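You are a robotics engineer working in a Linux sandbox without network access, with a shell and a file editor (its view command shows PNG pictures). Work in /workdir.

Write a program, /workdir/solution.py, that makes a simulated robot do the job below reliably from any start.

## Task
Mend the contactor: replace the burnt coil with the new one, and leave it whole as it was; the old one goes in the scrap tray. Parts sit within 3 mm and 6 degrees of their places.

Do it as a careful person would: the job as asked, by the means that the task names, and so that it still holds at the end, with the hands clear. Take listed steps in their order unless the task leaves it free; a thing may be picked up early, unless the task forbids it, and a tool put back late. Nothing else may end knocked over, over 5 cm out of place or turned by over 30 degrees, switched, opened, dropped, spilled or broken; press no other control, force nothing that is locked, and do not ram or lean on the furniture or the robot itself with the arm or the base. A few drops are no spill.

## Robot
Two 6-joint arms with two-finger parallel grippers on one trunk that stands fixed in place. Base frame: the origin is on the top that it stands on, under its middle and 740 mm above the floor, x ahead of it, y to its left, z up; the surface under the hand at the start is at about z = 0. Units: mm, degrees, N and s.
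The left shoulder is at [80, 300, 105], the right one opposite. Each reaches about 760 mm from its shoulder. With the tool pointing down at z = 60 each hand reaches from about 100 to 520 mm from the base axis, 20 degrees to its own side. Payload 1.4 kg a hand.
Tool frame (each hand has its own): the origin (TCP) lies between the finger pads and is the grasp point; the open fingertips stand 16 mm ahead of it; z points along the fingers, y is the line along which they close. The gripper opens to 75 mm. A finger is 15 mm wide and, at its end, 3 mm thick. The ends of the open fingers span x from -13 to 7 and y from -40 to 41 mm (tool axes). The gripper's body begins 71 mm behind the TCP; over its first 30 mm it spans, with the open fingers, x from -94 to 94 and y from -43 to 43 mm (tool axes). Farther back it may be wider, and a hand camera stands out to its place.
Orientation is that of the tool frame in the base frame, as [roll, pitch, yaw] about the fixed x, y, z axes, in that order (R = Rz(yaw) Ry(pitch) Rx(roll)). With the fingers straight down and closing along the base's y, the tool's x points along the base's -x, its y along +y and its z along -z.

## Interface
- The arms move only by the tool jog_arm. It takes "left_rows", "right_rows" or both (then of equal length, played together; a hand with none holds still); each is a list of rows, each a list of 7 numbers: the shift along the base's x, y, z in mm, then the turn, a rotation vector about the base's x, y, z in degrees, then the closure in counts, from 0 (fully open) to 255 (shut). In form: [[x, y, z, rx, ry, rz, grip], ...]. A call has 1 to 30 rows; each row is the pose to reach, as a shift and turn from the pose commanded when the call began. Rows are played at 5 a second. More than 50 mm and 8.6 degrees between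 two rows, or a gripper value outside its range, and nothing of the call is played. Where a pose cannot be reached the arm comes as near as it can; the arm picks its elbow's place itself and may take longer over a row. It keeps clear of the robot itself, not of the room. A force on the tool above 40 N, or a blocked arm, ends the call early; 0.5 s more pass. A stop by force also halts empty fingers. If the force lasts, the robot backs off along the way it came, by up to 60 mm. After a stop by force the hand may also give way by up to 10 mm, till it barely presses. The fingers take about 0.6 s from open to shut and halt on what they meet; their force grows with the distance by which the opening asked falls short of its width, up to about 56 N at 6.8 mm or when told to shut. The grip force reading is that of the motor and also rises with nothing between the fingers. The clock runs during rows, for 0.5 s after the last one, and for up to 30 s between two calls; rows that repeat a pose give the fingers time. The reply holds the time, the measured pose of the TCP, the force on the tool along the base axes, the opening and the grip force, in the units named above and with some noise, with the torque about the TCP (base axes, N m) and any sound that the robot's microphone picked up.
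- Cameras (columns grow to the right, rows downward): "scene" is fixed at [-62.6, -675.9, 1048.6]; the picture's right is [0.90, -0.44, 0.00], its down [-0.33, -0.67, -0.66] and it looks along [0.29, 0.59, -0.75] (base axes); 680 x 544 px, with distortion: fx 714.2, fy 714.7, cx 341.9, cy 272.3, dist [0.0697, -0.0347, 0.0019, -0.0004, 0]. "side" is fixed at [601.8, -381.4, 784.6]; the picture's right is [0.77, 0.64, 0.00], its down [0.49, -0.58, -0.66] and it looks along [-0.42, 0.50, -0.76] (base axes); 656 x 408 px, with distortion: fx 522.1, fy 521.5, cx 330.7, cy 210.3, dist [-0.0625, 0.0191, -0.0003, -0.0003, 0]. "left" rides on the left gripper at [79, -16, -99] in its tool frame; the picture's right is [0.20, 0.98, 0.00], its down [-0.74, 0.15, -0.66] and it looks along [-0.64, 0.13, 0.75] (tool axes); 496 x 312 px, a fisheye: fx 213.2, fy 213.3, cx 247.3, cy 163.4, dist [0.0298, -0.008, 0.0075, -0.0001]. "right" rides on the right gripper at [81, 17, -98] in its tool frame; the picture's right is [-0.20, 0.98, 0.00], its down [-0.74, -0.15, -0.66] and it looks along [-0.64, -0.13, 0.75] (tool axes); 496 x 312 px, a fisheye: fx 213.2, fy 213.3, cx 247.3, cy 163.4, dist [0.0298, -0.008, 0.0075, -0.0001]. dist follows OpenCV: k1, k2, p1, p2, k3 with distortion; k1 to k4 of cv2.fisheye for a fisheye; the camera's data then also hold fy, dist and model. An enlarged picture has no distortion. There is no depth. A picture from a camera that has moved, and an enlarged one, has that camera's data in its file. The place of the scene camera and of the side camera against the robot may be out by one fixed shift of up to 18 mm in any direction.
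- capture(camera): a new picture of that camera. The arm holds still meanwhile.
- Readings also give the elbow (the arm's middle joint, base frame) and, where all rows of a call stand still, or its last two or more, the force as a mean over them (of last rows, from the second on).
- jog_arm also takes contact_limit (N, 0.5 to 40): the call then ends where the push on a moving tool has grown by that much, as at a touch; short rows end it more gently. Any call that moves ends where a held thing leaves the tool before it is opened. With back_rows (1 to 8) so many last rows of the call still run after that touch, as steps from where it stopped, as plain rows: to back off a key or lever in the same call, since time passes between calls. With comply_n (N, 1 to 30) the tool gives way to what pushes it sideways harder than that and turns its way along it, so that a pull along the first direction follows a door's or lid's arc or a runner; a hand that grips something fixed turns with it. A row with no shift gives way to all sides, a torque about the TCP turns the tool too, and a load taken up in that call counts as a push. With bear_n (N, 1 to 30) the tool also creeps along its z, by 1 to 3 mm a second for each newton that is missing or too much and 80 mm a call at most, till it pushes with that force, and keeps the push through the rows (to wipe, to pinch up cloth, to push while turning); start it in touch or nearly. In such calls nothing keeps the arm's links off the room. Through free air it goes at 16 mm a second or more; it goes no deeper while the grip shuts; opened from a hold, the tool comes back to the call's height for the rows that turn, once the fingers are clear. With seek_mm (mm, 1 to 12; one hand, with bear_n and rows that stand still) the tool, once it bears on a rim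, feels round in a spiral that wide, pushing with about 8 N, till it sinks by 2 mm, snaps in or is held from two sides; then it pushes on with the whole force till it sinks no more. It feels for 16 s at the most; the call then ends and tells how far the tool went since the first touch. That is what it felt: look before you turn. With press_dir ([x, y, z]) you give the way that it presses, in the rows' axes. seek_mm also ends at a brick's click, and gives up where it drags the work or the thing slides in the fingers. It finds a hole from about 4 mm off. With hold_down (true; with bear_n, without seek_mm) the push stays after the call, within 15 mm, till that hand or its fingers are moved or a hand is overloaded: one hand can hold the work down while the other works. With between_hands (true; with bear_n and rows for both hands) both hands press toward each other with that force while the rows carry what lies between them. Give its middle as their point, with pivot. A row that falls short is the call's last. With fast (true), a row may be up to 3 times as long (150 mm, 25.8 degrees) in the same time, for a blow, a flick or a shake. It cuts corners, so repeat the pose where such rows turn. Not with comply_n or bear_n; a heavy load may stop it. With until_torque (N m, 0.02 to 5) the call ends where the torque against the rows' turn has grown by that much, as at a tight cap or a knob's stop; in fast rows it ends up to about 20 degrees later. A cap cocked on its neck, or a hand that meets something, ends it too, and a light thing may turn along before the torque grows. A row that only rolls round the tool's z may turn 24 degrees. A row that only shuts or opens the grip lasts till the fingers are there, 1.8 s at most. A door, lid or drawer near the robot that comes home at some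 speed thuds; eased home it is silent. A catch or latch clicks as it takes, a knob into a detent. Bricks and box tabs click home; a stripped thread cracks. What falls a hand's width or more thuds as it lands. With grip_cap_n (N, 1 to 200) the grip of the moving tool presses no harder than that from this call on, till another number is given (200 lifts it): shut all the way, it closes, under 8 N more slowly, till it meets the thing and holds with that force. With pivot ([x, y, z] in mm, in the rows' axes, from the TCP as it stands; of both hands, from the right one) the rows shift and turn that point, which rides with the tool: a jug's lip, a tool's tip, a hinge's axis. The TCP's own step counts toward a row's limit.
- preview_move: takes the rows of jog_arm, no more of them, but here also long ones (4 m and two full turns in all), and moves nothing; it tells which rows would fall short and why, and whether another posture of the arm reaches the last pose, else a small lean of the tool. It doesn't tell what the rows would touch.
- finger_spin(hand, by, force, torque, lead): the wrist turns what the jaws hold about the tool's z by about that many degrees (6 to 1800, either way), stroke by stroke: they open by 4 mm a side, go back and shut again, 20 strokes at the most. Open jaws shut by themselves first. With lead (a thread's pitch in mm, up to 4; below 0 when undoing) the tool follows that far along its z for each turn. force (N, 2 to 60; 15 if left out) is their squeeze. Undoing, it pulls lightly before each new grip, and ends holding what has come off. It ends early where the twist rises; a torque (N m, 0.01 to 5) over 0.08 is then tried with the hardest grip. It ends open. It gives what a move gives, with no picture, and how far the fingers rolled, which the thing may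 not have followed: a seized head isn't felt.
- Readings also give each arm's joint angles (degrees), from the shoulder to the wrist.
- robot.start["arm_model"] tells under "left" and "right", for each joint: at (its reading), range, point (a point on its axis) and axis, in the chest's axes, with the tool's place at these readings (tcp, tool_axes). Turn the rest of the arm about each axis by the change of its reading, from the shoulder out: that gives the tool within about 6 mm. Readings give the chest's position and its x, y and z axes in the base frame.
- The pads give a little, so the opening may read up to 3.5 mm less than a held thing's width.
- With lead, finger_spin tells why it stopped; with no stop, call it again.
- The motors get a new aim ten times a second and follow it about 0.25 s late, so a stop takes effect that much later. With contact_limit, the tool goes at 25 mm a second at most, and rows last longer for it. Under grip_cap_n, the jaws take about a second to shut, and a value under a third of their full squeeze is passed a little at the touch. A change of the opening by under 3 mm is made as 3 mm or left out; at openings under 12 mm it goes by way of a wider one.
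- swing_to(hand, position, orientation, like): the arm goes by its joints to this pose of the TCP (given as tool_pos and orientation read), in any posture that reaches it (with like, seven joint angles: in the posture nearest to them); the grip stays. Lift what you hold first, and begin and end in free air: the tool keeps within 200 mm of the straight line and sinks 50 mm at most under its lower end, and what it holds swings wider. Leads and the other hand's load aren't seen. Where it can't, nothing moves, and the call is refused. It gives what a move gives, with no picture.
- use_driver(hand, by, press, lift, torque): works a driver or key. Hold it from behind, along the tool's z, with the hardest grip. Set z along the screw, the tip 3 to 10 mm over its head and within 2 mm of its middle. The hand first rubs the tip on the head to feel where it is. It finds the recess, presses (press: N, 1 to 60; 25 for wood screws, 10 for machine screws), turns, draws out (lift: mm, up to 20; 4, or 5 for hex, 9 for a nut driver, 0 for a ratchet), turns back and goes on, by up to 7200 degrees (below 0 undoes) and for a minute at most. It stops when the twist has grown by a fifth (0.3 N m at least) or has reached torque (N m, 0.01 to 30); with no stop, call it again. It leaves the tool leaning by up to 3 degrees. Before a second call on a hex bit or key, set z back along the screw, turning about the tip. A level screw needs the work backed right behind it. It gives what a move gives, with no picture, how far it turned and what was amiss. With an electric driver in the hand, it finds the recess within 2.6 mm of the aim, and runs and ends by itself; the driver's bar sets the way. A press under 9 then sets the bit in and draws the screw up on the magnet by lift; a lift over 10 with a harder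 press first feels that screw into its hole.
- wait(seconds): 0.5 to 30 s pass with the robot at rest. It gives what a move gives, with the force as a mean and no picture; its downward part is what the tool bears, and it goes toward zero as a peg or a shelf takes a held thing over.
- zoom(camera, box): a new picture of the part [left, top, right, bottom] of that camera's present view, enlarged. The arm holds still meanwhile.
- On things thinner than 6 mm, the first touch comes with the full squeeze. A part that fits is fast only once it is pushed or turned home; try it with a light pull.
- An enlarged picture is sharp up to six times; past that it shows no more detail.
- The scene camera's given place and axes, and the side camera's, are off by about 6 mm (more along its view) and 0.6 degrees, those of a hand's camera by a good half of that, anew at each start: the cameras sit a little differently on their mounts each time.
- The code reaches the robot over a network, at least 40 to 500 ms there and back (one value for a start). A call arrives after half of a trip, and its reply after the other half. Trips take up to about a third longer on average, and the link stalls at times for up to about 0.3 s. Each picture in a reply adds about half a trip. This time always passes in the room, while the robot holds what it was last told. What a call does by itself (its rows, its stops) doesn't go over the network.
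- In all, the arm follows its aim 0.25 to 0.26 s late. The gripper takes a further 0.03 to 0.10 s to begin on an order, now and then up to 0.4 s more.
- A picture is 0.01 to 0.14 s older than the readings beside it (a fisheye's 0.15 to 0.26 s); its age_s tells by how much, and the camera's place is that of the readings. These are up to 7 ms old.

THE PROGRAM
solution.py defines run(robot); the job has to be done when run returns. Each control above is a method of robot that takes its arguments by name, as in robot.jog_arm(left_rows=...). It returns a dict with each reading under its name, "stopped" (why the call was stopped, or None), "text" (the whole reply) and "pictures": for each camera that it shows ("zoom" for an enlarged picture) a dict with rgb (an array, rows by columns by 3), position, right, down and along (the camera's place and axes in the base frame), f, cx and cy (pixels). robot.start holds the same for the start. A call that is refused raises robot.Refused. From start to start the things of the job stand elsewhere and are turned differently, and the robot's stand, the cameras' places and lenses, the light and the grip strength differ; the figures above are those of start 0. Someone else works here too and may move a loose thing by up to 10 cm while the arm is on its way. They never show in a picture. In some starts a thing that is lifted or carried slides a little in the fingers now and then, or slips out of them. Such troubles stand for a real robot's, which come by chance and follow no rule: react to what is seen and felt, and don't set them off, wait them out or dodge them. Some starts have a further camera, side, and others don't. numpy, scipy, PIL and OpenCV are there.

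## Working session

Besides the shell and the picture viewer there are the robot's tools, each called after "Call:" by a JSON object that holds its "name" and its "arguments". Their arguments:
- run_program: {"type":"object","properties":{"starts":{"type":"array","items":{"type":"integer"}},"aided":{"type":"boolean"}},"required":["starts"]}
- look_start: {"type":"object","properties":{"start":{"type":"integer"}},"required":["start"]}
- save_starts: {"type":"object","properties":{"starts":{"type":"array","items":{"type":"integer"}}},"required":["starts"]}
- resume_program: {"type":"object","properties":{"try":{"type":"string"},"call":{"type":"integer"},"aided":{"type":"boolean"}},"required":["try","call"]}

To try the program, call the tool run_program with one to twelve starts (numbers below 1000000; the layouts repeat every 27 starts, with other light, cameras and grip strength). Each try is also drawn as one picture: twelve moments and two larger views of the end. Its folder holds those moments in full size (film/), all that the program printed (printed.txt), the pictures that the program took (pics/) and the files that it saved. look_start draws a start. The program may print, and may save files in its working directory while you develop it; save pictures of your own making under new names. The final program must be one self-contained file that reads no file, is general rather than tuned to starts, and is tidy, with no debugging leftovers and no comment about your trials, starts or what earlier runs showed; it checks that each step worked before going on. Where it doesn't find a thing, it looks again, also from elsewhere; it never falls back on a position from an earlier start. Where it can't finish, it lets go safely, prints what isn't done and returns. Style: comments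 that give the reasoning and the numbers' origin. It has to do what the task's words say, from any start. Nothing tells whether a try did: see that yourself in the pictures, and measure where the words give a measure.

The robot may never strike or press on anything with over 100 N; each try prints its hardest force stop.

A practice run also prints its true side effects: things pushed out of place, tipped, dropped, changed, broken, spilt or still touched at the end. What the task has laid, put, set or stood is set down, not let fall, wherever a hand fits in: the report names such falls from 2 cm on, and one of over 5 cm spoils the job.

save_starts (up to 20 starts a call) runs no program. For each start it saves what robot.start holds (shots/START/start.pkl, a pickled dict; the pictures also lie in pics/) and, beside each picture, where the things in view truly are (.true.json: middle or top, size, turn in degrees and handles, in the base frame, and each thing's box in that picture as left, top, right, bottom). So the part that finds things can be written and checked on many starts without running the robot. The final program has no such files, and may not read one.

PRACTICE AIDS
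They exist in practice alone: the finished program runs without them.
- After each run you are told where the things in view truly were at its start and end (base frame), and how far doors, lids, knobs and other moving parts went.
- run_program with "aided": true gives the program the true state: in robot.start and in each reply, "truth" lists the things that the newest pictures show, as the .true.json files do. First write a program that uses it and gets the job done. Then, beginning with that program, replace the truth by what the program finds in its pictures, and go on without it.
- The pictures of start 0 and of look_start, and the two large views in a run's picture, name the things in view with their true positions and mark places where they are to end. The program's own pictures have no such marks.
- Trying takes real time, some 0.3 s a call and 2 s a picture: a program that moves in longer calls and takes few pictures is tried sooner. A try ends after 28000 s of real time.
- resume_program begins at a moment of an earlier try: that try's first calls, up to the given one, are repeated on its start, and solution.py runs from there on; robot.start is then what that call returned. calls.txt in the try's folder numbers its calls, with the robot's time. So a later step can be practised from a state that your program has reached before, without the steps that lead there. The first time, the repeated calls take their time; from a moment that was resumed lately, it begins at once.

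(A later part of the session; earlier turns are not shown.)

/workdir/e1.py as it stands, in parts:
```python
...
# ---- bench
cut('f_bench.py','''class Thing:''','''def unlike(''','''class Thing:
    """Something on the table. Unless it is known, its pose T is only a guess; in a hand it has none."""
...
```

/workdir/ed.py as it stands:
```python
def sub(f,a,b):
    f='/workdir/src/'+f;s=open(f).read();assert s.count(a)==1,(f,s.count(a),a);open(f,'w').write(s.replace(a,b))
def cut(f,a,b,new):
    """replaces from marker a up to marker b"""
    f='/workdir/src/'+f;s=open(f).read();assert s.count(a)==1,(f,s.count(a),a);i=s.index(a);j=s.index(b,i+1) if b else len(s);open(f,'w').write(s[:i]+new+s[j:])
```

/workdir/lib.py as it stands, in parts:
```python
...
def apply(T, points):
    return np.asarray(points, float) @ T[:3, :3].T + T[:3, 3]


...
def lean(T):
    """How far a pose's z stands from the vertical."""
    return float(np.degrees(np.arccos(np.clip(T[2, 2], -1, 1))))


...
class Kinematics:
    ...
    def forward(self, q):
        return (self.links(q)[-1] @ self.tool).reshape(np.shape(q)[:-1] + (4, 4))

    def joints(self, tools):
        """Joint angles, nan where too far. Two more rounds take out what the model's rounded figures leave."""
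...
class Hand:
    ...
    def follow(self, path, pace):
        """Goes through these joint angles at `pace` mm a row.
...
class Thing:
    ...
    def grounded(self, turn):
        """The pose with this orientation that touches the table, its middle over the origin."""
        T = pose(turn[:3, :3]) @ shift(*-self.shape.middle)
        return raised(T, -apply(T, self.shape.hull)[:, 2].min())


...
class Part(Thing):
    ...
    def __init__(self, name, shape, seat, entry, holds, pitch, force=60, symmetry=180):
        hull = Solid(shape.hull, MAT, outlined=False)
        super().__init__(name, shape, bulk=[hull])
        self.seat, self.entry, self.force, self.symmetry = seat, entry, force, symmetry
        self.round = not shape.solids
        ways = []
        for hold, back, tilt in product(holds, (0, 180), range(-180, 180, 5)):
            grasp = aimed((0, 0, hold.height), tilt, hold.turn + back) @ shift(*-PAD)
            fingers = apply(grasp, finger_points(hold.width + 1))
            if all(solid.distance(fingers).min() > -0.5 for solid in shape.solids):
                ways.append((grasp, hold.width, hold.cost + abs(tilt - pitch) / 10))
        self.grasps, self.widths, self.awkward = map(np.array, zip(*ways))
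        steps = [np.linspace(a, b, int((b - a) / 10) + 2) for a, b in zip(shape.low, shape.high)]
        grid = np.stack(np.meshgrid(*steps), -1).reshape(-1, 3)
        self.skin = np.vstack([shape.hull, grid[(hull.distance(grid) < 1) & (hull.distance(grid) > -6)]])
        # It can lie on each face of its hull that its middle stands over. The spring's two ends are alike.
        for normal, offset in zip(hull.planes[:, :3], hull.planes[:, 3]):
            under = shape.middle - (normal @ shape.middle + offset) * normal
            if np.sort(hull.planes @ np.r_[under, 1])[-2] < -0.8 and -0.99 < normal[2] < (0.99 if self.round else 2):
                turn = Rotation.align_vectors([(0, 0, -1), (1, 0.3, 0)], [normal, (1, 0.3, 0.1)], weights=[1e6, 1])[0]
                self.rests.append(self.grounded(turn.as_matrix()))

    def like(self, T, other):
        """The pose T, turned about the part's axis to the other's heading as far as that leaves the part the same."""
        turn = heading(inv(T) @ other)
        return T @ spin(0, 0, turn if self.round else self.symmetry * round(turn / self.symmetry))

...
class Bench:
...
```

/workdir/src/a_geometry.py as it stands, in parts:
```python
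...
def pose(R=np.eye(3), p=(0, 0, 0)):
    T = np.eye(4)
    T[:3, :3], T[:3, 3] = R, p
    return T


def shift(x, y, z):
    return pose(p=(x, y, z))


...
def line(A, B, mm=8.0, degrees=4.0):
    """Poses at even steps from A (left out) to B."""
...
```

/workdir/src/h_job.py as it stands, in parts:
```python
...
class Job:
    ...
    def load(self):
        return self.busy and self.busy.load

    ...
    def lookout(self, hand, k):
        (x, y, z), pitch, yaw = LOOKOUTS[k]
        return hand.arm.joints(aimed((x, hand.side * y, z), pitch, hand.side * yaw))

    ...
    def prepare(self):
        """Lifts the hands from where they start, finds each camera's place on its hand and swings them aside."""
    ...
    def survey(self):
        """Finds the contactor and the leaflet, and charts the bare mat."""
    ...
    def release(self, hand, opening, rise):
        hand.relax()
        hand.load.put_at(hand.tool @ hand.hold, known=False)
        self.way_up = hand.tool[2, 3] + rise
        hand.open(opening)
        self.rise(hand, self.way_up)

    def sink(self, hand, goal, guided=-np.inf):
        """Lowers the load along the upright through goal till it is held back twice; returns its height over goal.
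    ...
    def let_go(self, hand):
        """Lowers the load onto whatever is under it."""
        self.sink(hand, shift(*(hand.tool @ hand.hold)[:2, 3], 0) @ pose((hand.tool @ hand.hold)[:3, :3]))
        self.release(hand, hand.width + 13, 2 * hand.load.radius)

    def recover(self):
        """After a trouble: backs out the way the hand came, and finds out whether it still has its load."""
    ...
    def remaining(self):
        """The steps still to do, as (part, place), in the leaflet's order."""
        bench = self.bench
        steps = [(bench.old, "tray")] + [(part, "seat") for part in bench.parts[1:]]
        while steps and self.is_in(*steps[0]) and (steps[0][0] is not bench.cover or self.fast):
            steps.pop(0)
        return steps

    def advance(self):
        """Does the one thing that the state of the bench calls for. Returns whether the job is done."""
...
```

```bash
cd /workdir && cat src/h_job.py
```

```text
# ----------------------------------------------------------------------------------------------
# The job.
# ----------------------------------------------------------------------------------------------

# Lookouts of the left hand (mirrored for the right): position, pitch, yaw. The first three are over 5 cm
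# above the contactor and short of the leaflet, wherever those stand. At the last a hand waits, swung aside.
LOOKOUTS = [((220, 300, 165), 0, -25), ((230, 150, 190), 8, -10), ((220, 190, 185), 8, -60),
            ((340, 300, 200), 15, -55), ((210, 360, 165), 0, 35), ((120, 440, 165), 0, 70)]
NARROW = 12  # mm; opened no more than this, the fingers hide least


def gap_between(shape, A, B):
    """How far the corners of a shape at A are from those at B: sideways at its foot, and in height."""
    foot = np.array([(x, y, 0) for x in (shape.low[0], shape.high[0]) for y in (shape.low[1], shape.high[1])])
    gap = apply(A, foot) - apply(B, foot)
    return np.linalg.norm(gap[:, :2], axis=1).max(), gap[:, 2].mean()


class Job:
    def __init__(self, robot):
        self.robot = robot
        self.hands = [Hand(robot, "left", 1), Hand(robot, "right", -1)]
        self.bench = Bench()
        self.planner = Planner(self.bench, self.hands)
        self.busy = None  # the hand that is away from where it waits
        self.way_up = None  # while that hand is down among things: the height from which it came
        self.fast = False  # whether the cover has been pressed home
        self.shaken = False  # whether a part has fallen since the contactor's inside was last looked at
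        self.failures = 0  # troubles since a part was last put somewhere

    @property
    def load(self):
        return self.busy and self.busy.load

    # -- getting about

    def lookout(self, hand, k):
        (x, y, z), pitch, yaw = LOOKOUTS[k]
        return hand.arm.joints(aimed((x, hand.side * y, z), pitch, hand.side * yaw))

    def travel(self, hand, q):
        """Takes a hand to a posture in free air. Only one hand is out over the work at a time."""
        if self.busy is not hand:
            self.withdraw()
        self.busy = hand
        if np.abs(q - hand.q).max() > 1:
            hand.follow(self.planner.route(hand, q), 14 if hand.load else 32)
            hand.learn()

    def withdraw(self):
        if self.busy:
            self.travel(self.busy, self.lookout(self.busy, -1))
        self.busy = None

    def rise(self, hand, height):
        """Goes straight up to this height, or as far as the arm reaches."""
        tools = line(hand.tool, raised(hand.tool, max(height - hand.tool[2, 3], 0)), mm=3)
        reach = np.cumprod(hand.slack(hand.joints_for(tools)) > 0.5).sum()
        if reach:
            hand.straight(tools[reach - 1], pace=6)
        self.way_up = None

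    # -- looking

    def look(self, hand, thing=None, freedom=STANDING):
        """One close view: corrects the hand by the base, and measures its load and this thing anew.

        Returns whether the thing was seen where it should be; if not, it is no longer known.
        """
        bench, load = self.bench, hand.load
        with_base = (thing is None and load is None) or size((hand.tool[:3, 3] - bench.base.middle)[:2]) < 70
        points = [apply(bench.base.T, BASE.hull)] if with_base else []
        points += [apply(thing.T, thing.shape.hull)] if thing else []
        points += [apply(hand.tool @ hand.hold, load.shape.hull)] if load else []
        view = hand.zoom(np.vstack(points))
        if load:
            self.check_load(hand, view)
        if with_base:
            fit = hand.measure(view, BASE, bench.base.T, FIXED, bench.scene(but=bench.base))
            if fit.quality > GOOD:
                hand.believe(fit)
            elif thing is None:
                return False
        if thing:
            fit = hand.measure(view, thing.shape, thing.T, freedom, bench.scene(but=thing))
            thing.known = fit.quality > FAIR
            if not thing.known:
                return False
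            hand.believe(fit)
            thing.T = fit.place
        return True

    def check_load(self, hand, view):
        """Measures how the part sits in the fingers. It can slide along the pads and turn between them."""
        part, best, needed = hand.load, None, GOOD
        scene = hand.in_front()[:1] + [(shape, inv(hand.camera) @ T) for shape, T in self.bench.scene()]
        for slide, spread in [(0, (1.5, 0.7, 1.5, 1.5, 2, 1.5))] + [(slide, (6, 1, 6, 3, 10, 3)) for slide in (0, 10, 20)]:
            guess = inv(hand.camera) @ raised(hand.tool @ hand.hold, -slide)
            fit = Fit(view, part.shape, guess, spread, scene, inv(hand.hold) @ shift(*PAD))
            if fit.quality > needed:
                best, needed = fit, fit.quality + 0.05
            if fit.quality > SURE:
                break
        if best is None:
            raise Trouble(f"the {part.name} is not seen in the fingers")
        hand.hold = hand.mount @ best.T

    def prepare(self):
        """Lifts the hands from where they start, finds each camera's place on its hand and swings them aside."""
        for hand in self.hands:
            hand.follow(hand.arm.joints(line(hand.read, hand.arm.forward(self.lookout(hand, 0)))), 32)
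            for k in (0, 4, 5):
                self.travel(hand, self.lookout(hand, k))
                if hand.find_mount():
                    break
            hand.open(NARROW)
            self.withdraw()

    def survey(self):
        """Finds the contactor and the leaflet, and charts the bare mat."""
        bench = self.bench
        fits = sorted(filter(None, map(self.find_contactor, self.hands)), key=lambda found: -found[1].quality)
        if not fits:
            raise Trouble("the contactor was not found")
        gap = between(fits[0][1].place, fits[-1][1].place)
        if size(gap[:3]) > 120 or size(gap[3:]) > 20:  # more than the hands' errors can make
            fits, gap = fits[:1], np.zeros(6)
        # Each hand errs in its own way. The room's frame is laid halfway, and both hands are tied to it.
        middle = moved(fits[0][1].place, gap / 2)
        bench.base.put_at(shift(*middle[:2, 3], 0) @ spin(0, 0, heading(middle)))
        for hand, fit in fits:
            hand.believe(fit)
            hand.anchor(bench.base.T @ spin(0, 0, -heading(fit.place)) @ shift(*-fit.place[:2, 3], 0))
        for part in (bench.old, bench.spring, bench.carrier, bench.cover):
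            part.put_at(bench.seat(part))
        bench.sights.clear()
        self.look_round((0, 1))
        # The robot's own mast stands where the readings put it, which is a little off in the room's frame.
        offsets = [hand.tool_at(q) - hand.arm.forward(q) for hand in self.hands for q in [self.lookout(hand, 1)]]
        bench.stand.T = shift(*np.mean(offsets, axis=0)[:2, 3], 0)
        bench.place_leaflet()

    def find_contactor(self, hand):
        """Its fault label, 18 x 80 mm of yellow, gives it away; so do the leaflet's drawings, till they are fitted."""
        bench, whole = self.bench, Thing("contactor", WHOLE)
        for k in range(3):
            self.travel(hand, self.lookout(hand, k))
            bench.glance(hand)
            labels = [patch.mean(0) for patch in bench.yellow_patches(8) if 15 < len(patch) < 250]
            for label in sorted(labels, key=size)[:4]:
                fit = bench.recognise(hand, whole, label, 80, bench.lies(whole, label))
                if fit:
                    return hand, fit
        return None

    def go_and_see(self, hand, k):
        """Takes a hand to a lookout, unless something stands there, and corrects it by the base."""
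        q = self.lookout(hand, k)
        if min(self.planner.body_room(hand, q[None])[0],
               self.planner.room(apply(hand.tool_at(q), finger_points(NARROW))).min()) < 15:
            return False
        self.travel(hand, q)
        if hand.width > NARROW + 5:
            hand.open(NARROW)
        if hand.faces(self.bench.base.middle):
            self.look(hand)
        return True

    def look_round(self, lookouts):
        """Adds the sights from these lookouts to the chart, and returns its odd patches."""
        for hand, k in product(self.hands, lookouts):
            if self.go_and_see(hand, k):
                self.bench.glance(hand)
        return self.bench.chart()

    def pick_out(self, hand, thing, centre, reach, thorough=True):
        """Whether the hand, as it stands, finds the thing near this point."""
        lists = self.bench.lies(thing, centre)
        fit = hand.faces(centre) and self.bench.recognise(hand, thing, centre, reach, lists if thorough else [next(lists)])
        if fit:
            hand.believe(fit)
            # The shapes look the same after a half turn, so the heading that is nearer to the old one is kept.
            flip = thing.T is not None and thing.shape is not SPRING and abs(heading(inv(fit.place) @ thing.T)) > 90
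            thing.put_at(fit.place @ spin(0, 0, 180 * flip))
        return bool(fit)

    def seek(self, thing, centre, reach, views, thorough=True):
        """Looks for the thing near a point from so many of the lookouts that see it best."""
        def distance(choice):
            hand, k = choice
            X = apply(inv(hand.tool_at(self.lookout(hand, k)) @ hand.mount), centre)
            return size(X) ** 2 / max(X[2], 1) + 1000 * (not hand.lens.shows(X) or X[1] > 0.35 * X[2])  # the fingers' side
        for hand, k in sorted(product(self.hands, range(len(LOOKOUTS) - 1)), key=distance):
            if views and self.go_and_see(hand, k):
                if self.pick_out(hand, thing, centre, reach, thorough):
                    return True
                views -= 1
        return False

    def find(self, thing):
        """Looks for a thing where it was last, then wherever the chart has an odd patch, from ever more lookouts."""
        bench = self.bench
        if thing.T is not None:
            centre = thing.middle * (1, 1, 0)
            if self.busy and self.pick_out(self.busy, thing, centre, 75) or self.seek(thing, centre, 60, views=1):
                return
            bench.sights.clear()
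        for lookouts, views in (((), 1) if bench.sights else ((0, 1), 1)), ((2, 3, 4), 2):
            centres = self.look_round(lookouts)
            if thing.T is not None:
                centres = sorted(centres + [other.middle * (1, 1, 0) for other in (bench.base, bench.tray) if other.known],
                                 key=lambda centre: size(centre - thing.middle))
            if any(self.seek(thing, centre, 55, views, thorough) for thorough in (False, True)[:1 + (thing.T is not None)]
                   for centre in centres):
                bench.chart()
                return
        bench.sights.clear()
        raise Trouble(f"the {thing.name} was not found")

    # -- taking and putting

    def is_in(self, part, place):
        """Whether the part, as last seen, is in this place."""
        bench = self.bench
        if not part.known:
            return False
        if place == "seat":
            gap = between(part.like(bench.seat(part), part.T), part.T)
            return size(gap[:2]) < 2.4 and abs(gap[2]) < 1.6 and size(gap[3:]) < 4.5  # 3 mm and 6 degrees are asked
        if place == "tray":
            x, y, _ = apply(inv(bench.tray.T), part.middle)
            return abs(x) < 50 and abs(y) < 35 and part.heights.min() < 8
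        return part.heights.min() < 7 and bench.base.distance(apply(part.T, part.skin)).min() > 0

    def steer(self, hand, part, now, goal, tolerance):
        """Looks and corrects till now() is within tolerance of goal(); both are poses of this part.

        The joints stick and slip by some tenths of a millimetre, so this is a matter of trying till it fits.
        """
        for attempt in range(12):
            if not self.look(hand, None if hand.load else part, SEATED):
                raise Trouble("the work is not seen")
            sideways, height = gap_between(part.shape, now(), goal())
            if sideways < tolerance * (1 + attempt / 8) and -1 - attempt / 8 < height < 1 + tolerance:
                return
            hand.nudge(goal() @ inv(now()) @ hand.tool, now()[:3, 3])
            hand.learn()
        raise Trouble("the hand does not settle")

    def take(self, part, place):
        """Grips the part and lifts it into free air. Returns early where it has been moved meanwhile."""
        hand, grasp, width, column = self.planner.taking(part, place)
        planned, freedom = part.T, STANDING if self.is_in(part, "table") else SEATED
        self.travel(hand, hand.joints_for(raised(planned @ grasp, column.empty)))
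        hand.open(column.opening)

        def target():
            """The grasp keeps the planned heading, which matters where the part is round."""
            return part.like(part.T, planned)
        if not self.look(hand, part, freedom) or gap_between(part.shape, planned, target())[0] > 8:
            return
        hand.straight(raised(target() @ grasp, column.empty))
        self.way_up = hand.tool[2, 3]
        if size(hand.straight(raised(target() @ grasp, 2))[:3]) > 5:
            raise Trouble(f"the fingers met something beside the {part.name}")
        self.steer(hand, part, lambda: hand.tool @ inv(grasp), target, 1.3)
        hand.shut(part.force)
        if abs(hand.width - width) > 4:
            raise Trouble(f"the fingers did not close on the {part.name}")
        hand.load, hand.hold, start = part, inv(hand.tool) @ part.T, hand.tool
        part.put_at(None, known=False)
        self.way_up, self.fast = start[2, 3] + column.loaded, False
        # A tight part needs up to 25 N, which the soft arm (0.7 N a mm) gives at some 35 mm of lead.
        hand.straight(raised(start, 7), pace=4)
        while hand.tool[2, 3] < start[2, 3] + 3.5:
            if hand.play([raised(hand.command, 4)] * 2) or hand.command[2, 3] > hand.read[2, 3] + 65:
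                raise Trouble(f"the {part.name} does not come free")
        hand.straight(raised(start, column.loaded), pace=6)
        self.way_up = None
        self.look(hand)

    def put(self, hand, place):
        """Takes the load to this place, or to a stop on the way, and leaves it there, unless the place has changed."""
        part, bench = hand.load, self.bench
        place, goal, column = self.planner.leaving(hand, place)
        self.travel(hand, hand.joints_for(raised(goal, column.loaded) @ inv(hand.hold)))
        if place == "tray":
            planned = bench.tray.T
            if not (self.look(hand, bench.tray) or self.pick_out(hand, bench.tray, planned[:3, 3], 110)):
                bench.strike_out(planned[:3, 3], 190)  # someone may have moved it by 100 mm
                return
            if gap_between(TRAY, planned, bench.tray.T)[0] > 12:
                return
            goal = bench.tray.T @ inv(planned) @ goal
        elif place == "table":
            self.look(hand)
            if not bench.still_bare(hand, apply(goal, part.shape.middle), part.radius + 10):
                bench.strike_out(apply(goal, part.shape.middle), part.radius)
                return
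        self.way_up = (raised(goal, column.loaded) @ inv(hand.hold))[2, 3]
        if place != "seat":
            self.set_down(hand, goal)
        elif not self.insert(hand, goal, column.loaded):
            return
        self.release(hand, column.opening, column.empty)
        self.look(hand, part, SEATED)
        self.failures = 0

    def release(self, hand, opening, rise):
        hand.relax()
        hand.load.put_at(hand.tool @ hand.hold, known=False)
        self.way_up = hand.tool[2, 3] + rise
        hand.open(opening)
        self.rise(hand, self.way_up)

    def sink(self, hand, goal, guided=-np.inf):
        """Lowers the load along the upright through goal till it is held back twice; returns its height over goal.

        A step of 4 mm presses with about 5 N. Once it is below the height `guided`, it goes in one long step.
        """
        held_back = 0
        while held_back < 2:
            now = hand.tool @ hand.hold
            height = now[2, 3] - goal[2, 3]
            if height < -15:
                raise Trouble(f"the {hand.load.name} finds no support")
            step = height - 6 if 14 < height < guided and not held_back else 4
            short = -hand.nudge(raised(hand.load.like(goal, now), height - step) @ inv(hand.hold), now[:3, 3])[2]
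            held_back = held_back + 1 if short > step - 1.2 else 0
        return height

    def set_down(self, hand, goal):
        hand.straight(raised(goal, 7) @ inv(hand.hold))
        if self.sink(hand, goal) > 10:
            self.bench.strike_out(goal[:3, 3], hand.load.radius)
            raise Trouble(f"the {hand.load.name} does not get down to the table")

    def insert(self, hand, seat, top):
        """Lines the part up just over its guides and lets it down. Returns False if what is under it is amiss."""
        part, bench = hand.load, self.bench

        def now():
            return hand.tool @ hand.hold
        self.steer(hand, part, now, lambda: raised(part.like(seat, now()), top), 2)
        under = bench.parts[bench.parts.index(part) - 1]
        if self.shaken and under is not bench.old:
            self.shaken = False
            if not (self.look(hand, under, SEATED) and self.is_in(under, "seat")):
                self.way_up = None
                return False
        height = part.entry
        for attempt in range(8):
            # Where it comes to rest on a guide, it is lifted off and tried a little aside, along a spiral.
            goal = shift(*0.55 * np.sqrt(max(attempt - 1, 0)) * apply(spin(0, 0, 137 * attempt), (1, 0, 0))) @ seat
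            self.steer(hand, part, now, lambda: raised(part.like(goal, now()), max(height, part.entry) + 2.5), 0.55)
            self.sink(hand, goal, guided=part.entry - 3)
            hand.relax()
            self.look(hand)
            height = now()[2, 3] - seat[2, 3]
            if part is bench.cover and height < 8:
                self.press(hand)
                return True
            if height < 1.5:
                return True
        raise Trouble(f"the {part.name} stops short of its seat")

    def press(self, hand):
        """Pushes till the cover snaps on. That takes 25 N at most; the soft arm gives 0.7 N for each mm of lead."""
        start = hand.command
        for lead in range(6, 61, 6):
            stop = hand.play([raised(start, -lead)] * 2)
            snapped = "snap" in hand.reply["text"]
            if stop or snapped or hand.force[2] > 32:
                break
        hand.relax()
        # Where no snap was heard, a pull of about 3 N tells whether it is fast.
        if not snapped and hand.straight(raised(hand.tool, 5), pace=4)[2] < 3.5:
            raise Trouble("the cover has not snapped on")
        self.fast = True

    def let_go(self, hand):
        """Lowers the load onto whatever is under it."""
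        self.sink(hand, shift(*(hand.tool @ hand.hold)[:2, 3], 0) @ pose((hand.tool @ hand.hold)[:3, :3]))
        self.release(hand, hand.width + 13, 2 * hand.load.radius)

    def recover(self):
        """After a trouble: backs out the way the hand came, and finds out whether it still has its load."""
        hand, part = self.busy, self.load
        if hand is None:
            return
        hand.relax()
        if part and hand.width < NARROW:
            # It has fallen, so it is now somewhere under the fingertips.
            part.put_at(hand.tool @ hand.hold, known=False)
            part.T = raised(part.T, -min(part.heights.min(), part.heights.max() - hand.tool[2, 3] + 30))
            hand.open(NARROW)
            self.way_up, self.shaken = max(hand.tool[2, 3] + 20, self.way_up or 0, 120), True
        elif not part and hand.grip == 255:
            hand.open(max(hand.width, 30) + 13)
        if self.way_up is not None:
            self.rise(hand, self.way_up)
        if hand.load and self.failures > 4:
            self.let_go(hand)

    # -- the order of the work

    def remaining(self):
        """The steps still to do, as (part, place), in the leaflet's order."""
        bench = self.bench
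        steps = [(bench.old, "tray")] + [(part, "seat") for part in bench.parts[1:]]
        while steps and self.is_in(*steps[0]) and (steps[0][0] is not bench.cover or self.fast):
            steps.pop(0)
        return steps

    def advance(self):
        """Does the one thing that the state of the bench calls for. Returns whether the job is done."""
        bench = self.bench
        if not bench.leaflet.known:
            self.survey()
        lost = [thing for thing in [bench.tray, *bench.parts] if not thing.known and thing is not self.load]
        if lost:
            self.put(self.busy, "table") if self.load else self.find(lost[0])
            return False
        steps = self.remaining()
        if not steps:
            self.withdraw()
            return True
        # Whatever is on the contactor out of its turn goes to the table first, from the top down.
        top = max((part for part, _ in steps if part.known and not self.is_in(part, "table")),
                  key=lambda part: part.heights.max(), default=steps[0][0])
        part, place = steps[0] if top is steps[0][0] else (top, "table")
        if self.load:
            self.put(self.busy, place if self.load is part and self.failures < 2 else "table")
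        else:
            self.take(part, place)
        return False

    def run(self):
        """Returns whether the job was done. Eight takes and eight puts do it; the rest is for mishaps."""
        troubles, upset = (Trouble, self.robot.Refused, np.linalg.LinAlgError), False
        self.prepare()
        for _ in range(120):
            try:
                if upset:
                    self.recover()
                upset = False
                if self.advance():
                    return True
            except troubles as trouble:
                print(f"Trying again: {str(trouble)[:70]}")
                upset, self.failures = True, self.failures + 1
                if self.failures > 8:
                    break
            self.planner.whim = self.failures
        return False
```

```bash
cd /workdir && cat dev2.py sm.py rp.py ed.py build.py solution.py; ls; ls runs | tail -20
```

```text
import sys,pickle,time,os,glob;sys.path.insert(0,'/workdir')
import lib
from lib import *
from dv import draw,mont,load,plot
np.set_printoptions(precision=2,suppress=True,linewidth=220)
LOG=[None];N=[0];CALLS=[];FITS=[];T0=[0]
def log(*a):
    if LOG[0]: print(f'[{N[0]}]',*a,file=LOG[0],flush=True)
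NAMES={id(getattr(lib,n)):n for n in 'BASE COVER CARRIER NEW_COIL OLD_COIL SPRING TRAY WHOLE'.split()}
def lean_reply(r):
    r=dict(r);r['pictures']={k:{a:b for a,b in p.items() if a!='rgb'} for k,p in r.get('pictures',{}).items()};return r
class Spy:
    def __init__(s,rb):
        s.rb,s.start,s.Refused=rb,rb.start,rb.Refused;LOG[0]=open('log.txt','w')
    def __getattr__(s,name):
        f=getattr(s.rb,name)
        def g(**k):
            try: r=f(**k)
            except s.Refused as e: log('!! REFUSED',name,e,str(k)[:300]);raise
            N[0]+=1;CALLS.append((name,k,lean_reply(r)));T0[0]=r.get('time',T0[0])
            extra=[l for l in r['text'].split('\n') if 'sound' in l or 'hear' in l]
            if r['stopped'] or extra: log(f'!! {name}',r['stopped'],extra)
            return r
        return g
    def dump(s): pickle.dump((lean_reply(s.start),CALLS),open('calls.pkl','wb'))
class End(BaseException): pass
class Replay:
    class Refused(Exception): pass
    def __init__(s,d,until=10**9,out=None):
        s.start,s.calls=pickle.load(open(d+'/calls.pkl','rb'));s.until=until;N[0]=0;LOG[0]=out;FITS.clear()
        rd=lambda f:cv2.imread(f)[:,:,::-1].copy()
        for c,p in s.start['pictures'].items(): p['rgb']=rd(f'{d}/pics/000_{c}.png')
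        s.files=[f for f in sorted(glob.glob(d+'/pics/*.png'),key=lambda f:int(os.path.basename(f).split('_')[0])) if '/000_' not in f];s.rd=rd
    def __getattr__(s,name):
        def g(**k):
            if N[0]>=min(len(s.calls),s.until) or s.calls[N[0]][0]!=name: raise End()
            r=lean_reply(s.calls[N[0]][2]);N[0]+=1
            for p in r['pictures'].values(): p['rgb']=s.rd(s.files.pop(0))
            return r
        return g
KEEP=[False]
_fit=Fit.__init__
def fit(self,view,shape,guess,spread,others=(),about=np.eye(4),wide=1):
    _fit(self,view,shape,guess,spread,others,about,wide)
    n=NAMES.get(id(shape),'fingers')
    log(f'    fit {n} q={self.quality:.2f} n={self.count} f={view.f:.0f} d={untwist(inv(guess)@self.T).round(1)}')
    if KEEP[0]: FITS.append(dict(call=N[0],name=n,view=view,shape=shape,guess=guess,T=self.T,q=self.quality,spread=spread,about=about,wide=wide,others=others))
Fit.__init__=fit
def show(f,scale=1,guess=False):
    im=draw(f['view'],[(f['shape'],f['guess' if guess else 'T'])],scale,f['others'])
    cv2.putText(im,f"{f['call']} {f['name']} {f['q']:.2f}",(4,16),0,.55,(0,0,255),2);return im
def chartpic(b,name=None):
    im=np.zeros(b.bare.shape+(3,),np.uint8);im[b.bare]=(180,120,60)
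    for t in b.standing():
        m=t.distance(CELLS+(0,0,max(2,t.T[2,3]+1)))<0
        im[m]=im[m]//2+np.array((0,0,120) if t.name=='something' else (0,120,0),np.uint8)
    im=cv2.resize(im[::-1,::-1],None,fx=2,fy=2,interpolation=cv2.INTER_NEAREST)
    if name: cv2.imwrite(name,im)
    return im
def wrap(cls,name,after=None):
    f=getattr(cls,name)
    def g(self,*a,**k):
        d=' '.join(getattr(x,'name',x) if hasattr(x,'name') or isinstance(x,str) else '' for x in a)
        if not after: log(f'> {name} {d} t={T0[0]}')
        try: r=f(self,*a,**k)
        except Trouble as e:
            if not getattr(e,'seen',0): e.seen=1;log(f'!! TROUBLE in {name}: {e}')
            raise
        if after: log(after(self,r,*a,**k))
        return r
    setattr(cls,name,g)
for n in 'take put find insert set_down press recover survey steer let_go pick_out'.split(): wrap(Job,n)
def _st(h,r,goal,pace=0): return f'  straight {h.name[0]} to {goal[:3,3].round(1)} short {r.round(1)} F {h.force} w {h.width}'
wrap(Hand,'straight',_st);wrap(Hand,'nudge',lambda h,r,g,p:f'  nudge {h.sense.astype(int)} z {g[2,3]:.1f} short {r.round(1)} F {h.force}')
wrap(Hand,'shut',lambda h,r,f:f'  shut w {h.width}')
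wrap(Planner,'taking',lambda p,r,part,place:f'  taking {r[0].name} q={r[0].joints_for(part.T@r[1]).round()} grasp={untwist(r[1]@spin(0,180,0)).round()} w={r[2]} {tuple(map(int,r[3]))}')
wrap(Planner,'leaving',lambda p,r,h,place:f'  leaving {r[0]} {untwist(r[1]).round()} q={h.joints_for(r[1]@inv(h.hold)).round()} hold={untwist(inv(h.hold)@spin(0,180,0)).round(1)}')
wrap(Planner,'route',lambda p,r,h,q:f'  route {h.name} n={len(r)} top={h.tool_at(r)[:,2,3].max():.0f}')
_is=Job.is_in
def is_in(self,part,place):
    r=_is(self,part,place)
    if place=='seat' and part.known and N[0]!=getattr(part,'ln',0) and not setattr(part,'ln',N[0]) and size(part.T[:2,3]-self.bench.base.T[:2,3])<20: log(f'  in seat {part.name} {r}',untwist(inv(part.like(self.bench.seat(part),part.T))@part.T).round(1))
    return r
Job.is_in=is_in
_gb=lib.gap_between
def gb(*a):
    r=_gb(*a);log(f'    gap {r[0]:.2f} {r[1]:.2f}');return r
lib.gap_between=gb
"""summary of the latest runs: python3 sm.py first [last]"""
import sys,glob,re,os
a=int(sys.argv[1]);b=int(sys.argv[2]) if len(sys.argv)>2 else 10**6
for d in sorted(glob.glob('/workdir/runs/*'),key=lambda d:int(os.path.basename(d).split('_')[0])):
    n=int(os.path.basename(d).split('_')[0])
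    if not a<=n<=b or not os.path.exists(d+'/log.txt'): continue
    L=open(d+'/log.txt').read().split('\n');part='';out=[];last=None
    for l in L:
        m=re.search(r'> take (.*) t=',l)
        if m: part=m.group(1)
        if '!!' in l and 'TROUBLE' in l or 'REFUSED' in l or 'thud' in l:
            t=re.sub(r'; the commanded.*|!! (TROUBLE in )?|stopped in row \d+ \(\w+ hand\): ','',l)[:90]+f' <{part}>'
            if t.split(']',1)[1]!=last: out.append(t)
            last=t.split(']',1)[1]
    hands=''.join(m.group(1) for l in L for m in [re.search(r'taking (\w)',l)] if m)
    print(os.path.basename(d),hands,'snap' if any('snap' in l for l in L) else '-');[print('   ',o) for o in out[:6]]
"""python3 rp.py run calls... : replays a run and draws the best fit of each shape at these calls"""
import sys;from dev2 import *
import dev2
KEEP[0]=True
calls=[int(c) for c in sys.argv[2:]]
rb=Replay(sys.argv[1],max(calls));j=Job(rb)
try: (j.run if hasattr(j,'run') else j.survey)()
except (End,Trouble) as e: print('end',N[0],repr(e))
ims=[]
for c in calls:
    F=[f for f in FITS if f['call']==c]
    for n in dict.fromkeys(f['name'] for f in F): ims.append(show(max((f for f in F if f['name']==n),key=lambda f:f['q'])))
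mont(ims,'v/a.png',min(3,len(ims)))
def sub(f,a,b):
    f='/workdir/src/'+f;s=open(f).read();assert s.count(a)==1,(f,s.count(a),a);open(f,'w').write(s.replace(a,b))
def cut(f,a,b,new):
    """replaces from marker a up to marker b"""
    f='/workdir/src/'+f;s=open(f).read();assert s.count(a)==1,(f,s.count(a),a);i=s.index(a);j=s.index(b,i+1) if b else len(s);open(f,'w').write(s[:i]+new+s[j:])
import glob,sys
txt=''.join(open(f).read() for f in sorted(glob.glob('/workdir/src/*.py')))
open('/workdir/lib.py','w').write(txt)
if len(sys.argv)>1: open('/workdir/solution.py','w').write(txt.rstrip()+'\n')
import sys;sys.path.insert(0,'/workdir')
from dev2 import *
def run(robot):
    spy=Spy(robot)
    try: Job(spy).run()
    except Trouble as e: print('TROUBLE',e)
    finally: spy.dump()
__pycache__
ba.py
build.py
dev0.py
dev1.py
dev2.py
dims.json
dv.py
e1.py
ed.py
kin.py
lib.py
meas.py
models.py
mont.py
mount.pkl
pics
rp.py
runs
shots
sm.py
solution.py
src
start0
t1.py
t10.py
t11.py
t12.py
t13.py
t14.py
t15.py
t16.py
t17.py
t18.py
t19.py
t2.py
t20.py
t21.py
t22.py
t23.py
t24.py
t25.py
t26.py
t3.py
t4.py
t5.py
t6.py
t7.py
t8.py
t9.py
v
vis.py
012_start5
013_start0
014_start0
015_start0
016_start0
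017_start0
018_start0
019_start0
020_start1
020_start2
020_start3
020_start4
020_start5
020_start6
021_start1
021_start2
021_start3
021_start4
021_start5
021_start6
```

```bash
cd /workdir && python3 - <<'E'
from ed import *
cut('f_bench.py',"        # It can lie on each face of its hull","    def like(",'''        # It can lie on each face of its hull that its middle stands well over. The spring's two ends are alike.
        for normal in hull.planes[np.argsort(-np.abs(hull.planes[:, :3]).max(1)), :3]:
            turn = Rotation.align_vectors([(0, 0, -1), (1, 0.3, 0)], [normal, (1, 0.3, 0.1)], weights=[1e6, 1])[0]
            lie = self.grounded(turn.as_matrix())
            corners = apply(lie, shape.hull)
            steady = ConvexHull(corners[corners[:, 2] < 0.2, :2]).equations[:, 2].max() < -0.8
            if steady and all(rest[2, :3] @ lie[2, :3] < 0.9 for rest in self.rests) and lean(lie) < 181 - 5 * self.round:
                self.rests.append(lie)

''')
E
python3 build.py && python3 - <<'E'
import time
from lib import *
t=time.time();b=Bench();print(time.time()-t)
for p in b.parts: print(p.name,len(p.grasps),[tuple(r[2,:3].round(2)) for r in p.rests] if 0 else [(round(lean(r)),round(r[2,0],1),round(r[2,1],1)) for r in p.rests])
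E
```

```text
1.1667819023132324
burnt coil 288 [(0, np.float64(0.0), np.float64(0.0)), (90, np.float64(0.0), np.float64(-1.0)), (90, np.float64(1.0), np.float64(-0.0)), (90, np.float64(-1.0), np.float64(0.0)), (90, np.float64(-0.0), np.float64(1.0)), (180, np.float64(0.0), np.float64(0.0))]
new coil 288 [(0, np.float64(0.0), np.float64(0.0)), (90, np.float64(0.0), np.float64(-1.0)), (90, np.float64(1.0), np.float64(-0.0)), (90, np.float64(-1.0), np.float64(0.0)), (90, np.float64(-0.0), np.float64(1.0)), (180, np.float64(0.0), np.float64(0.0))]
spring 1728 [(0, np.float64(0.0), np.float64(0.0)), (90, np.float64(-1.0), np.float64(-0.2)), (90, np.float64(1.0), np.float64(0.2)), (90, np.float64(-0.2), np.float64(-1.0)), (90, np.float64(-0.2), np.float64(1.0)), (90, np.float64(0.6), np.float64(0.8)), (90, np.float64(-0.8), np.float64(0.6)), (90, np.float64(0.6), np.float64(-0.8))]
carrier 288 [(0, np.float64(0.0), np.float64(0.0)), (90, np.float64(-0.0), np.float64(1.0)), (90, np.float64(0.0), np.float64(-1.0)), (180, np.float64(0.0), np.float64(0.0)), (90, np.float64(-0.9), np.float64(-0.4)), (90, np.float64(0.9), np.float64(-0.4)), (90, np.float64(-0.9), np.float64(0.4)), (90, np.float64(0.9), np.float64(0.4)), (55, np.float64(-0.0), np.float64(0.8)), (55, np.float64(0.0), np.float64(-0.8)), (133, np.float64(-0.7), np.float64(0.0)), (133, np.float64(0.7), np.float64(-0.0))]
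cover 174 [(0, np.float64(0.0), np.float64(0.0)), (90, np.float64(1.0), np.float64(-0.0)), (90, np.float64(0.0), np.float64(-1.0)), (90, np.float64(-1.0), np.float64(0.0)), (180, np.float64(0.0), np.float64(0.0)), (90, np.float64(-0.0), np.float64(1.0)), (136, np.float64(-0.7), np.float64(0.0)), (136, np.float64(0.7), np.float64(-0.0))]
```

```bash
cd /workdir && python3 - <<'E'
from ed import *
cut('h_job.py',"    def run(self):",None,'''    def run(self):
        """Eight takes and eight puts do the job; the other rounds are for mishaps."""
        troubles, trouble = (Trouble, self.robot.Refused, np.linalg.LinAlgError), None
        for _ in range(120):
            try:
                if trouble:
                    self.recover()
                trouble = None
                if self.advance():
                    print("The contactor is mended, and the burnt coil is in the scrap tray.")
                    return
            except troubles as error:
                trouble, self.failures = error, self.failures + 1
                if self.failures > 8:
                    break
            self.planner.whim = self.failures
        for step in (self.recover, self.unload, self.withdraw):
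            try:
                step()
            except troubles as error:
                print(f"Could not clear the hands away: {error}")
        left = [f"{part.name} into {'the scrap tray' if place == 'tray' else 'its seat'}" for part, place in self.remaining()]
        print(f"Giving up ({trouble or 'too many mishaps'}). Not done: {', '.join(left) or 'clearing the hands away'}.")


def run(robot):
    Job(robot).run()
''')
sub('h_job.py','''        if not bench.leaflet.known:
            self.survey()
''','''        if not bench.leaflet.known:
            self.prepare()
            self.survey()
''')
sub('h_job.py','''    def let_go(self, hand):
        """Lowers the load onto whatever is under it."""
        self.sink(hand, shift(*(hand.tool @ hand.hold)[:2, 3], 0) @ pose((hand.tool @ hand.hold)[:3, :3]))
        self.release(hand, hand.width + 13, 2 * hand.load.radius)
''','''    def unload(self):
        """The last resort with a load that can be brought nowhere: it is lowered onto whatever is under it."""
        if self.load:
            hand, now = self.busy, self.busy.tool @ self.busy.hold
            self.sink(hand, shift(*apply(now, hand.load.shape.middle)[:2], 0) @ hand.load.grounded(now))
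            self.release(hand, hand.width + 13, 2 * hand.load.radius)
''')
sub('h_job.py','''        if hand.load and self.failures > 4:
            self.let_go(hand)
''','''        if self.failures > 4:
            self.unload()
''')
sub('h_job.py','''        for hand in self.hands:
            hand.follow(hand.arm.joints(line(hand.read, hand.arm.forward(self.lookout(hand, 0)))), 32)
''','''        for hand in (hand for hand in self.hands if hand.mount is hand.listed_mount):
            hand.follow(hand.arm.joints(line(hand.read, hand.arm.forward(self.lookout(hand, 0)))), 32)
''')
sub('h_job.py','''        bench = self.bench
        if not part.known:
            return False
        if place == "seat":''','''        bench = self.bench
        if not part.known or place == "tray" and bench.tray.T is None:
            return False
        if place == "seat":''')
E
sed -i "s/steer let_go pick_out/steer unload pick_out/" dev2.py && python3 build.py
```

```text
(no output)
```

Call:
{"name": "run_program", "arguments": {"starts": [0]}}

```text
start 0: the program ran to its end; ended at 559 s after 319 calls; force stops 0; side effects: none; picture: runs/022_start0/film.png
truly, at the start (base frame, mm): new coil middle [371.0, 173.0, 16.0], turned 78.0 degrees; contactor cover middle [300.0, 80.0, 69.0], turned -90.0 degrees; scrap tray top [285.0, -127.0, 3.0], turned -109.0 degrees; scrap tray middle [285.0, -127.0, 18.0], turned -109.0 degrees; leaflet middle [567.0, 107.0, 133.0], turned -88.0 degrees; green coil middle [150.0, -380.0, 25.0], turned 9.0 degrees
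truly, at the end (base frame, mm): new coil middle [300.0, 79.0, 36.0], turned 90.0 degrees; return spring middle [300.0, 79.0, 58.0], turned -93.0 degrees; contactor cover middle [300.0, 80.0, 69.0], turned -90.0 degrees; burnt coil middle [285.0, -127.0, 20.0], turned -149.0 degrees; scrap tray top [285.0, -127.0, 3.0], turned -109.0 degrees; green coil middle [150.0, -380.0, 25.0], turned 9.0 degrees; scrap tray middle [285.0, -127.0, 18.0], turned -109.0 degrees
The contactor is mended, and the burnt coil is in the scrap tray.
```

```bash
cd /workdir && python3 sm.py 22 && grep -E '^\[[0-9]+\] (>|!!)|taking|leaving|in seat' runs/022_start0/log.txt | cut -c1-170 | head -90
```

```text
022_start0 lllllllll snap
    [58] straight: the held thing left the tool <cover table>
[8] > survey  t=21.6
[31] > find scrap tray t=75.5
[32] > pick_out right scrap tray    t=80.1
[35] > pick_out right scrap tray    t=83.8
[37] > find new coil t=83.8
[38] > pick_out right new coil    t=89.3
[42] > pick_out left new coil    t=98.3
[44] > take cover table t=98.3
[44]   taking left q=[ 44.   7. 106.  54. 105.  43.] grasp=[ -6.   0.  59.   0. -20.   0.] w=56 (60, 95, 75)
[49] > steer left cover    t=110.7
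[57] !! jog_arm None ['heard: pop']
[58] !! jog_arm stopped in row 13 (left hand): the held thing left the tool; the commanded pose is now the measured one []
[58] !! TROUBLE in straight: stopped in row 13 (left hand): the held thing left the tool; the commanded pose is now the measured one
[58] > recover  t=124.1
[61] > find cover t=128.4
[61] > pick_out left cover   t=128.4
[64] > take cover table t=128.4
[64]   taking left q=[ 42.  10. 102.  59. 101.  42.] grasp=[ -5.   0.  60.   0. -15.   0.] w=56 (60, 95, 75)
[69] > steer left cover    t=142.7
[74] > put left table t=152.4
[74]   leaving table [358. 460.   0.   0.   0.  30.] q=[-28.   6. 112.  48.  93.   4.] hold=[ -5.4  -0.2  61.6   0.1 -15.2  -0.1]
[78] > set_down left  t=163.4
[86] > take carrier table t=176.4
[86]   taking left q=[39. 17. 93. 69. 94. 39.] grasp=[-5.  0. 37.  0. -5.  0.] w=40 (45, 30, 60)
[91] > steer left carrier    t=188.1
[98] > put left table t=196.9
[98]   leaving table [358. 316.   0.   0.   0.   0.] q=[ -1.  10. 114.  53.  92.   0.] hold=[-3.5 -0.1 36.8  0.6 -5.  -0.1]
[101] > set_down left  t=203.9
[109] > take spring table t=216.0
[109]   taking left q=[ 42.   9. 107.  51.  94.  12.] grasp=[ -5.   3.  22.  -4. -15. -30.] w=30 (30, 25, 50)
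[114] > steer left spring    t=226.4
[121] > put left table t=236.2
[121]   leaving table [286. 580.   0.   0.   0.  90.] q=[-52.  13. 112.  42.  94.  10.] hold=[ -4.6   2.5  24.   -3.7 -13.9 -28.8]
[125] > set_down left  t=251.3
[135] > take burnt coil tray t=265.8
[135]   taking left q=[ 44.   8. 114.  45. 105.  43.] grasp=[ -6.   0.  24.   0. -20.   0.] w=46 (35, 55, 66)
[140] > steer left burnt coil    t=279.8
[147] > put left tray t=289.7
[147]   leaving tray [ 296. -124.    3.    0.    0.  -60.] q=[62. 42. 69. 51. 92.  3.] hold=[ -5.    0.1  23.5   0.4 -19.7  -0.5]
[149] > set_down left  t=296.9
[156] > take new coil seat t=307.1
[156]   taking left q=[21. 27. 93. 61. 91. 10.] grasp=[  4.  -0.  26.   0.  -0. 180.] w=46 (35, 20, 66)
[161] > steer left new coil    t=320.5
[168] > put left seat t=328.8
[168]   leaving seat [317.  85.  20.   0.   0. 179.] q=[37. 24. 93. 67. 89. 37.] hold=[  3.1   0.   30.1  -4.    0.1 179.9]
[169] > insert left   t=333.9
[169] > steer left new coil    t=333.9
[178] > steer left new coil    t=341.8
[198]   in seat new coil True [-0.2  0.8  0.2  0.2  0.3  0.1]
[198] > take spring seat t=366.9
[198]   taking left q=[-52.  13. 113.  40.  94.  10.] grasp=[ -5.   3.  22.  -4. -15. -30.] w=30 (30, 15, 50)
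[203] > steer left spring    t=381.2
[216]   in seat new coil True [-0.2  0.8  0.2  0.2  0.3  0.1]
[216] > put left seat t=395.2
[216]   leaving seat [317.  85.  48.   0.   0.  -1.] q=[ 42.  10. 106.  52.  92.   7.] hold=[ -4.3   2.7  22.6  -4.6 -13.9 -34.2]
[218] > insert left   t=409.2
[218] > steer left spring    t=409.2
[222]   in seat new coil True [ 0.1  0.7  0.4  0.8  0.  -0.4]
[222] > steer left spring    t=411.5
[239]   in seat new coil True [ 0.1  0.7  0.4  0.8  0.  -0.4]
[239]   in seat spring True [ 0.1 -1.4 -0.  -0.5  0.2  0. ]
[239] > take carrier seat t=432.2
[239]   taking left q=[ -1.  11. 113.  53.  91.  -0.] grasp=[-5.  0. 37.  0. -5.  0.] w=40 (45, 15, 60)
[244] > steer left carrier    t=442.8
[251]   in seat new coil True [ 0.1  0.7  0.4  0.8  0.  -0.4]
[251]   in seat spring True [ 0.1 -1.4 -0.  -0.5  0.2  0. ]
[251] > put left seat t=450.5
[251]   leaving seat [317.  85.  54.   0.   0.  -1.] q=[39. 17. 93. 69. 94. 40.] hold=[-3.9  0.  36.5  0.2 -5.1  0.6]
[252] > insert left   t=457.4
[252] > steer left carrier    t=457.4
[259] > steer left carrier    t=463.1
[275]   in seat new coil True [ 0.1  0.7  0.4  0.8  0.  -0.4]
[275]   in seat spring True [ 0.1 -1.4 -0.  -0.5  0.2  0. ]
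[275]   in seat carrier True [ 0.8  0.1 -0.9  0.6  0.4 -0.1]
[275] > take cover seat t=484.5
[275]   taking left q=[-28.   7. 112.  48.  92.   4.] grasp=[ -5.   0.  60.   0. -15.   0.] w=56 (60, 15, 75)
[280] > steer left cover    t=497.1
[287]   in seat new coil True [ 0.1  0.7  0.4  0.8  0.  -0.4]
[287]   in seat spring True [ 0.1 -1.4 -0.  -0.5  0.2  0. ]
[287]   in seat carrier True [ 0.8  0.1 -0.9  0.6  0.4 -0.1]
[287] > put left seat t=504.8
[287]   leaving seat [317.  85.  24.   0.   0.  -1.] q=[ 43.   9. 103.  58. 101.  41.] hold=[ -5.6  -0.2  61.8  -0.1 -15.5  -0.5]
[289] > insert left   t=515.2
[289] > steer left cover    t=515.2
[292] > steer left cover    t=517.1
[309] > press left t=539.8
[313] !! jog_arm None ['heard: snap']
[318]   in seat new coil True [ 0.1  0.7  0.4  0.8  0.  -0.4]
[318]   in seat spring True [ 0.1 -1.4 -0.  -0.5  0.2  0. ]
[318]   in seat carrier True [ 0.8  0.1 -0.9  0.6  0.4 -0.1]
```

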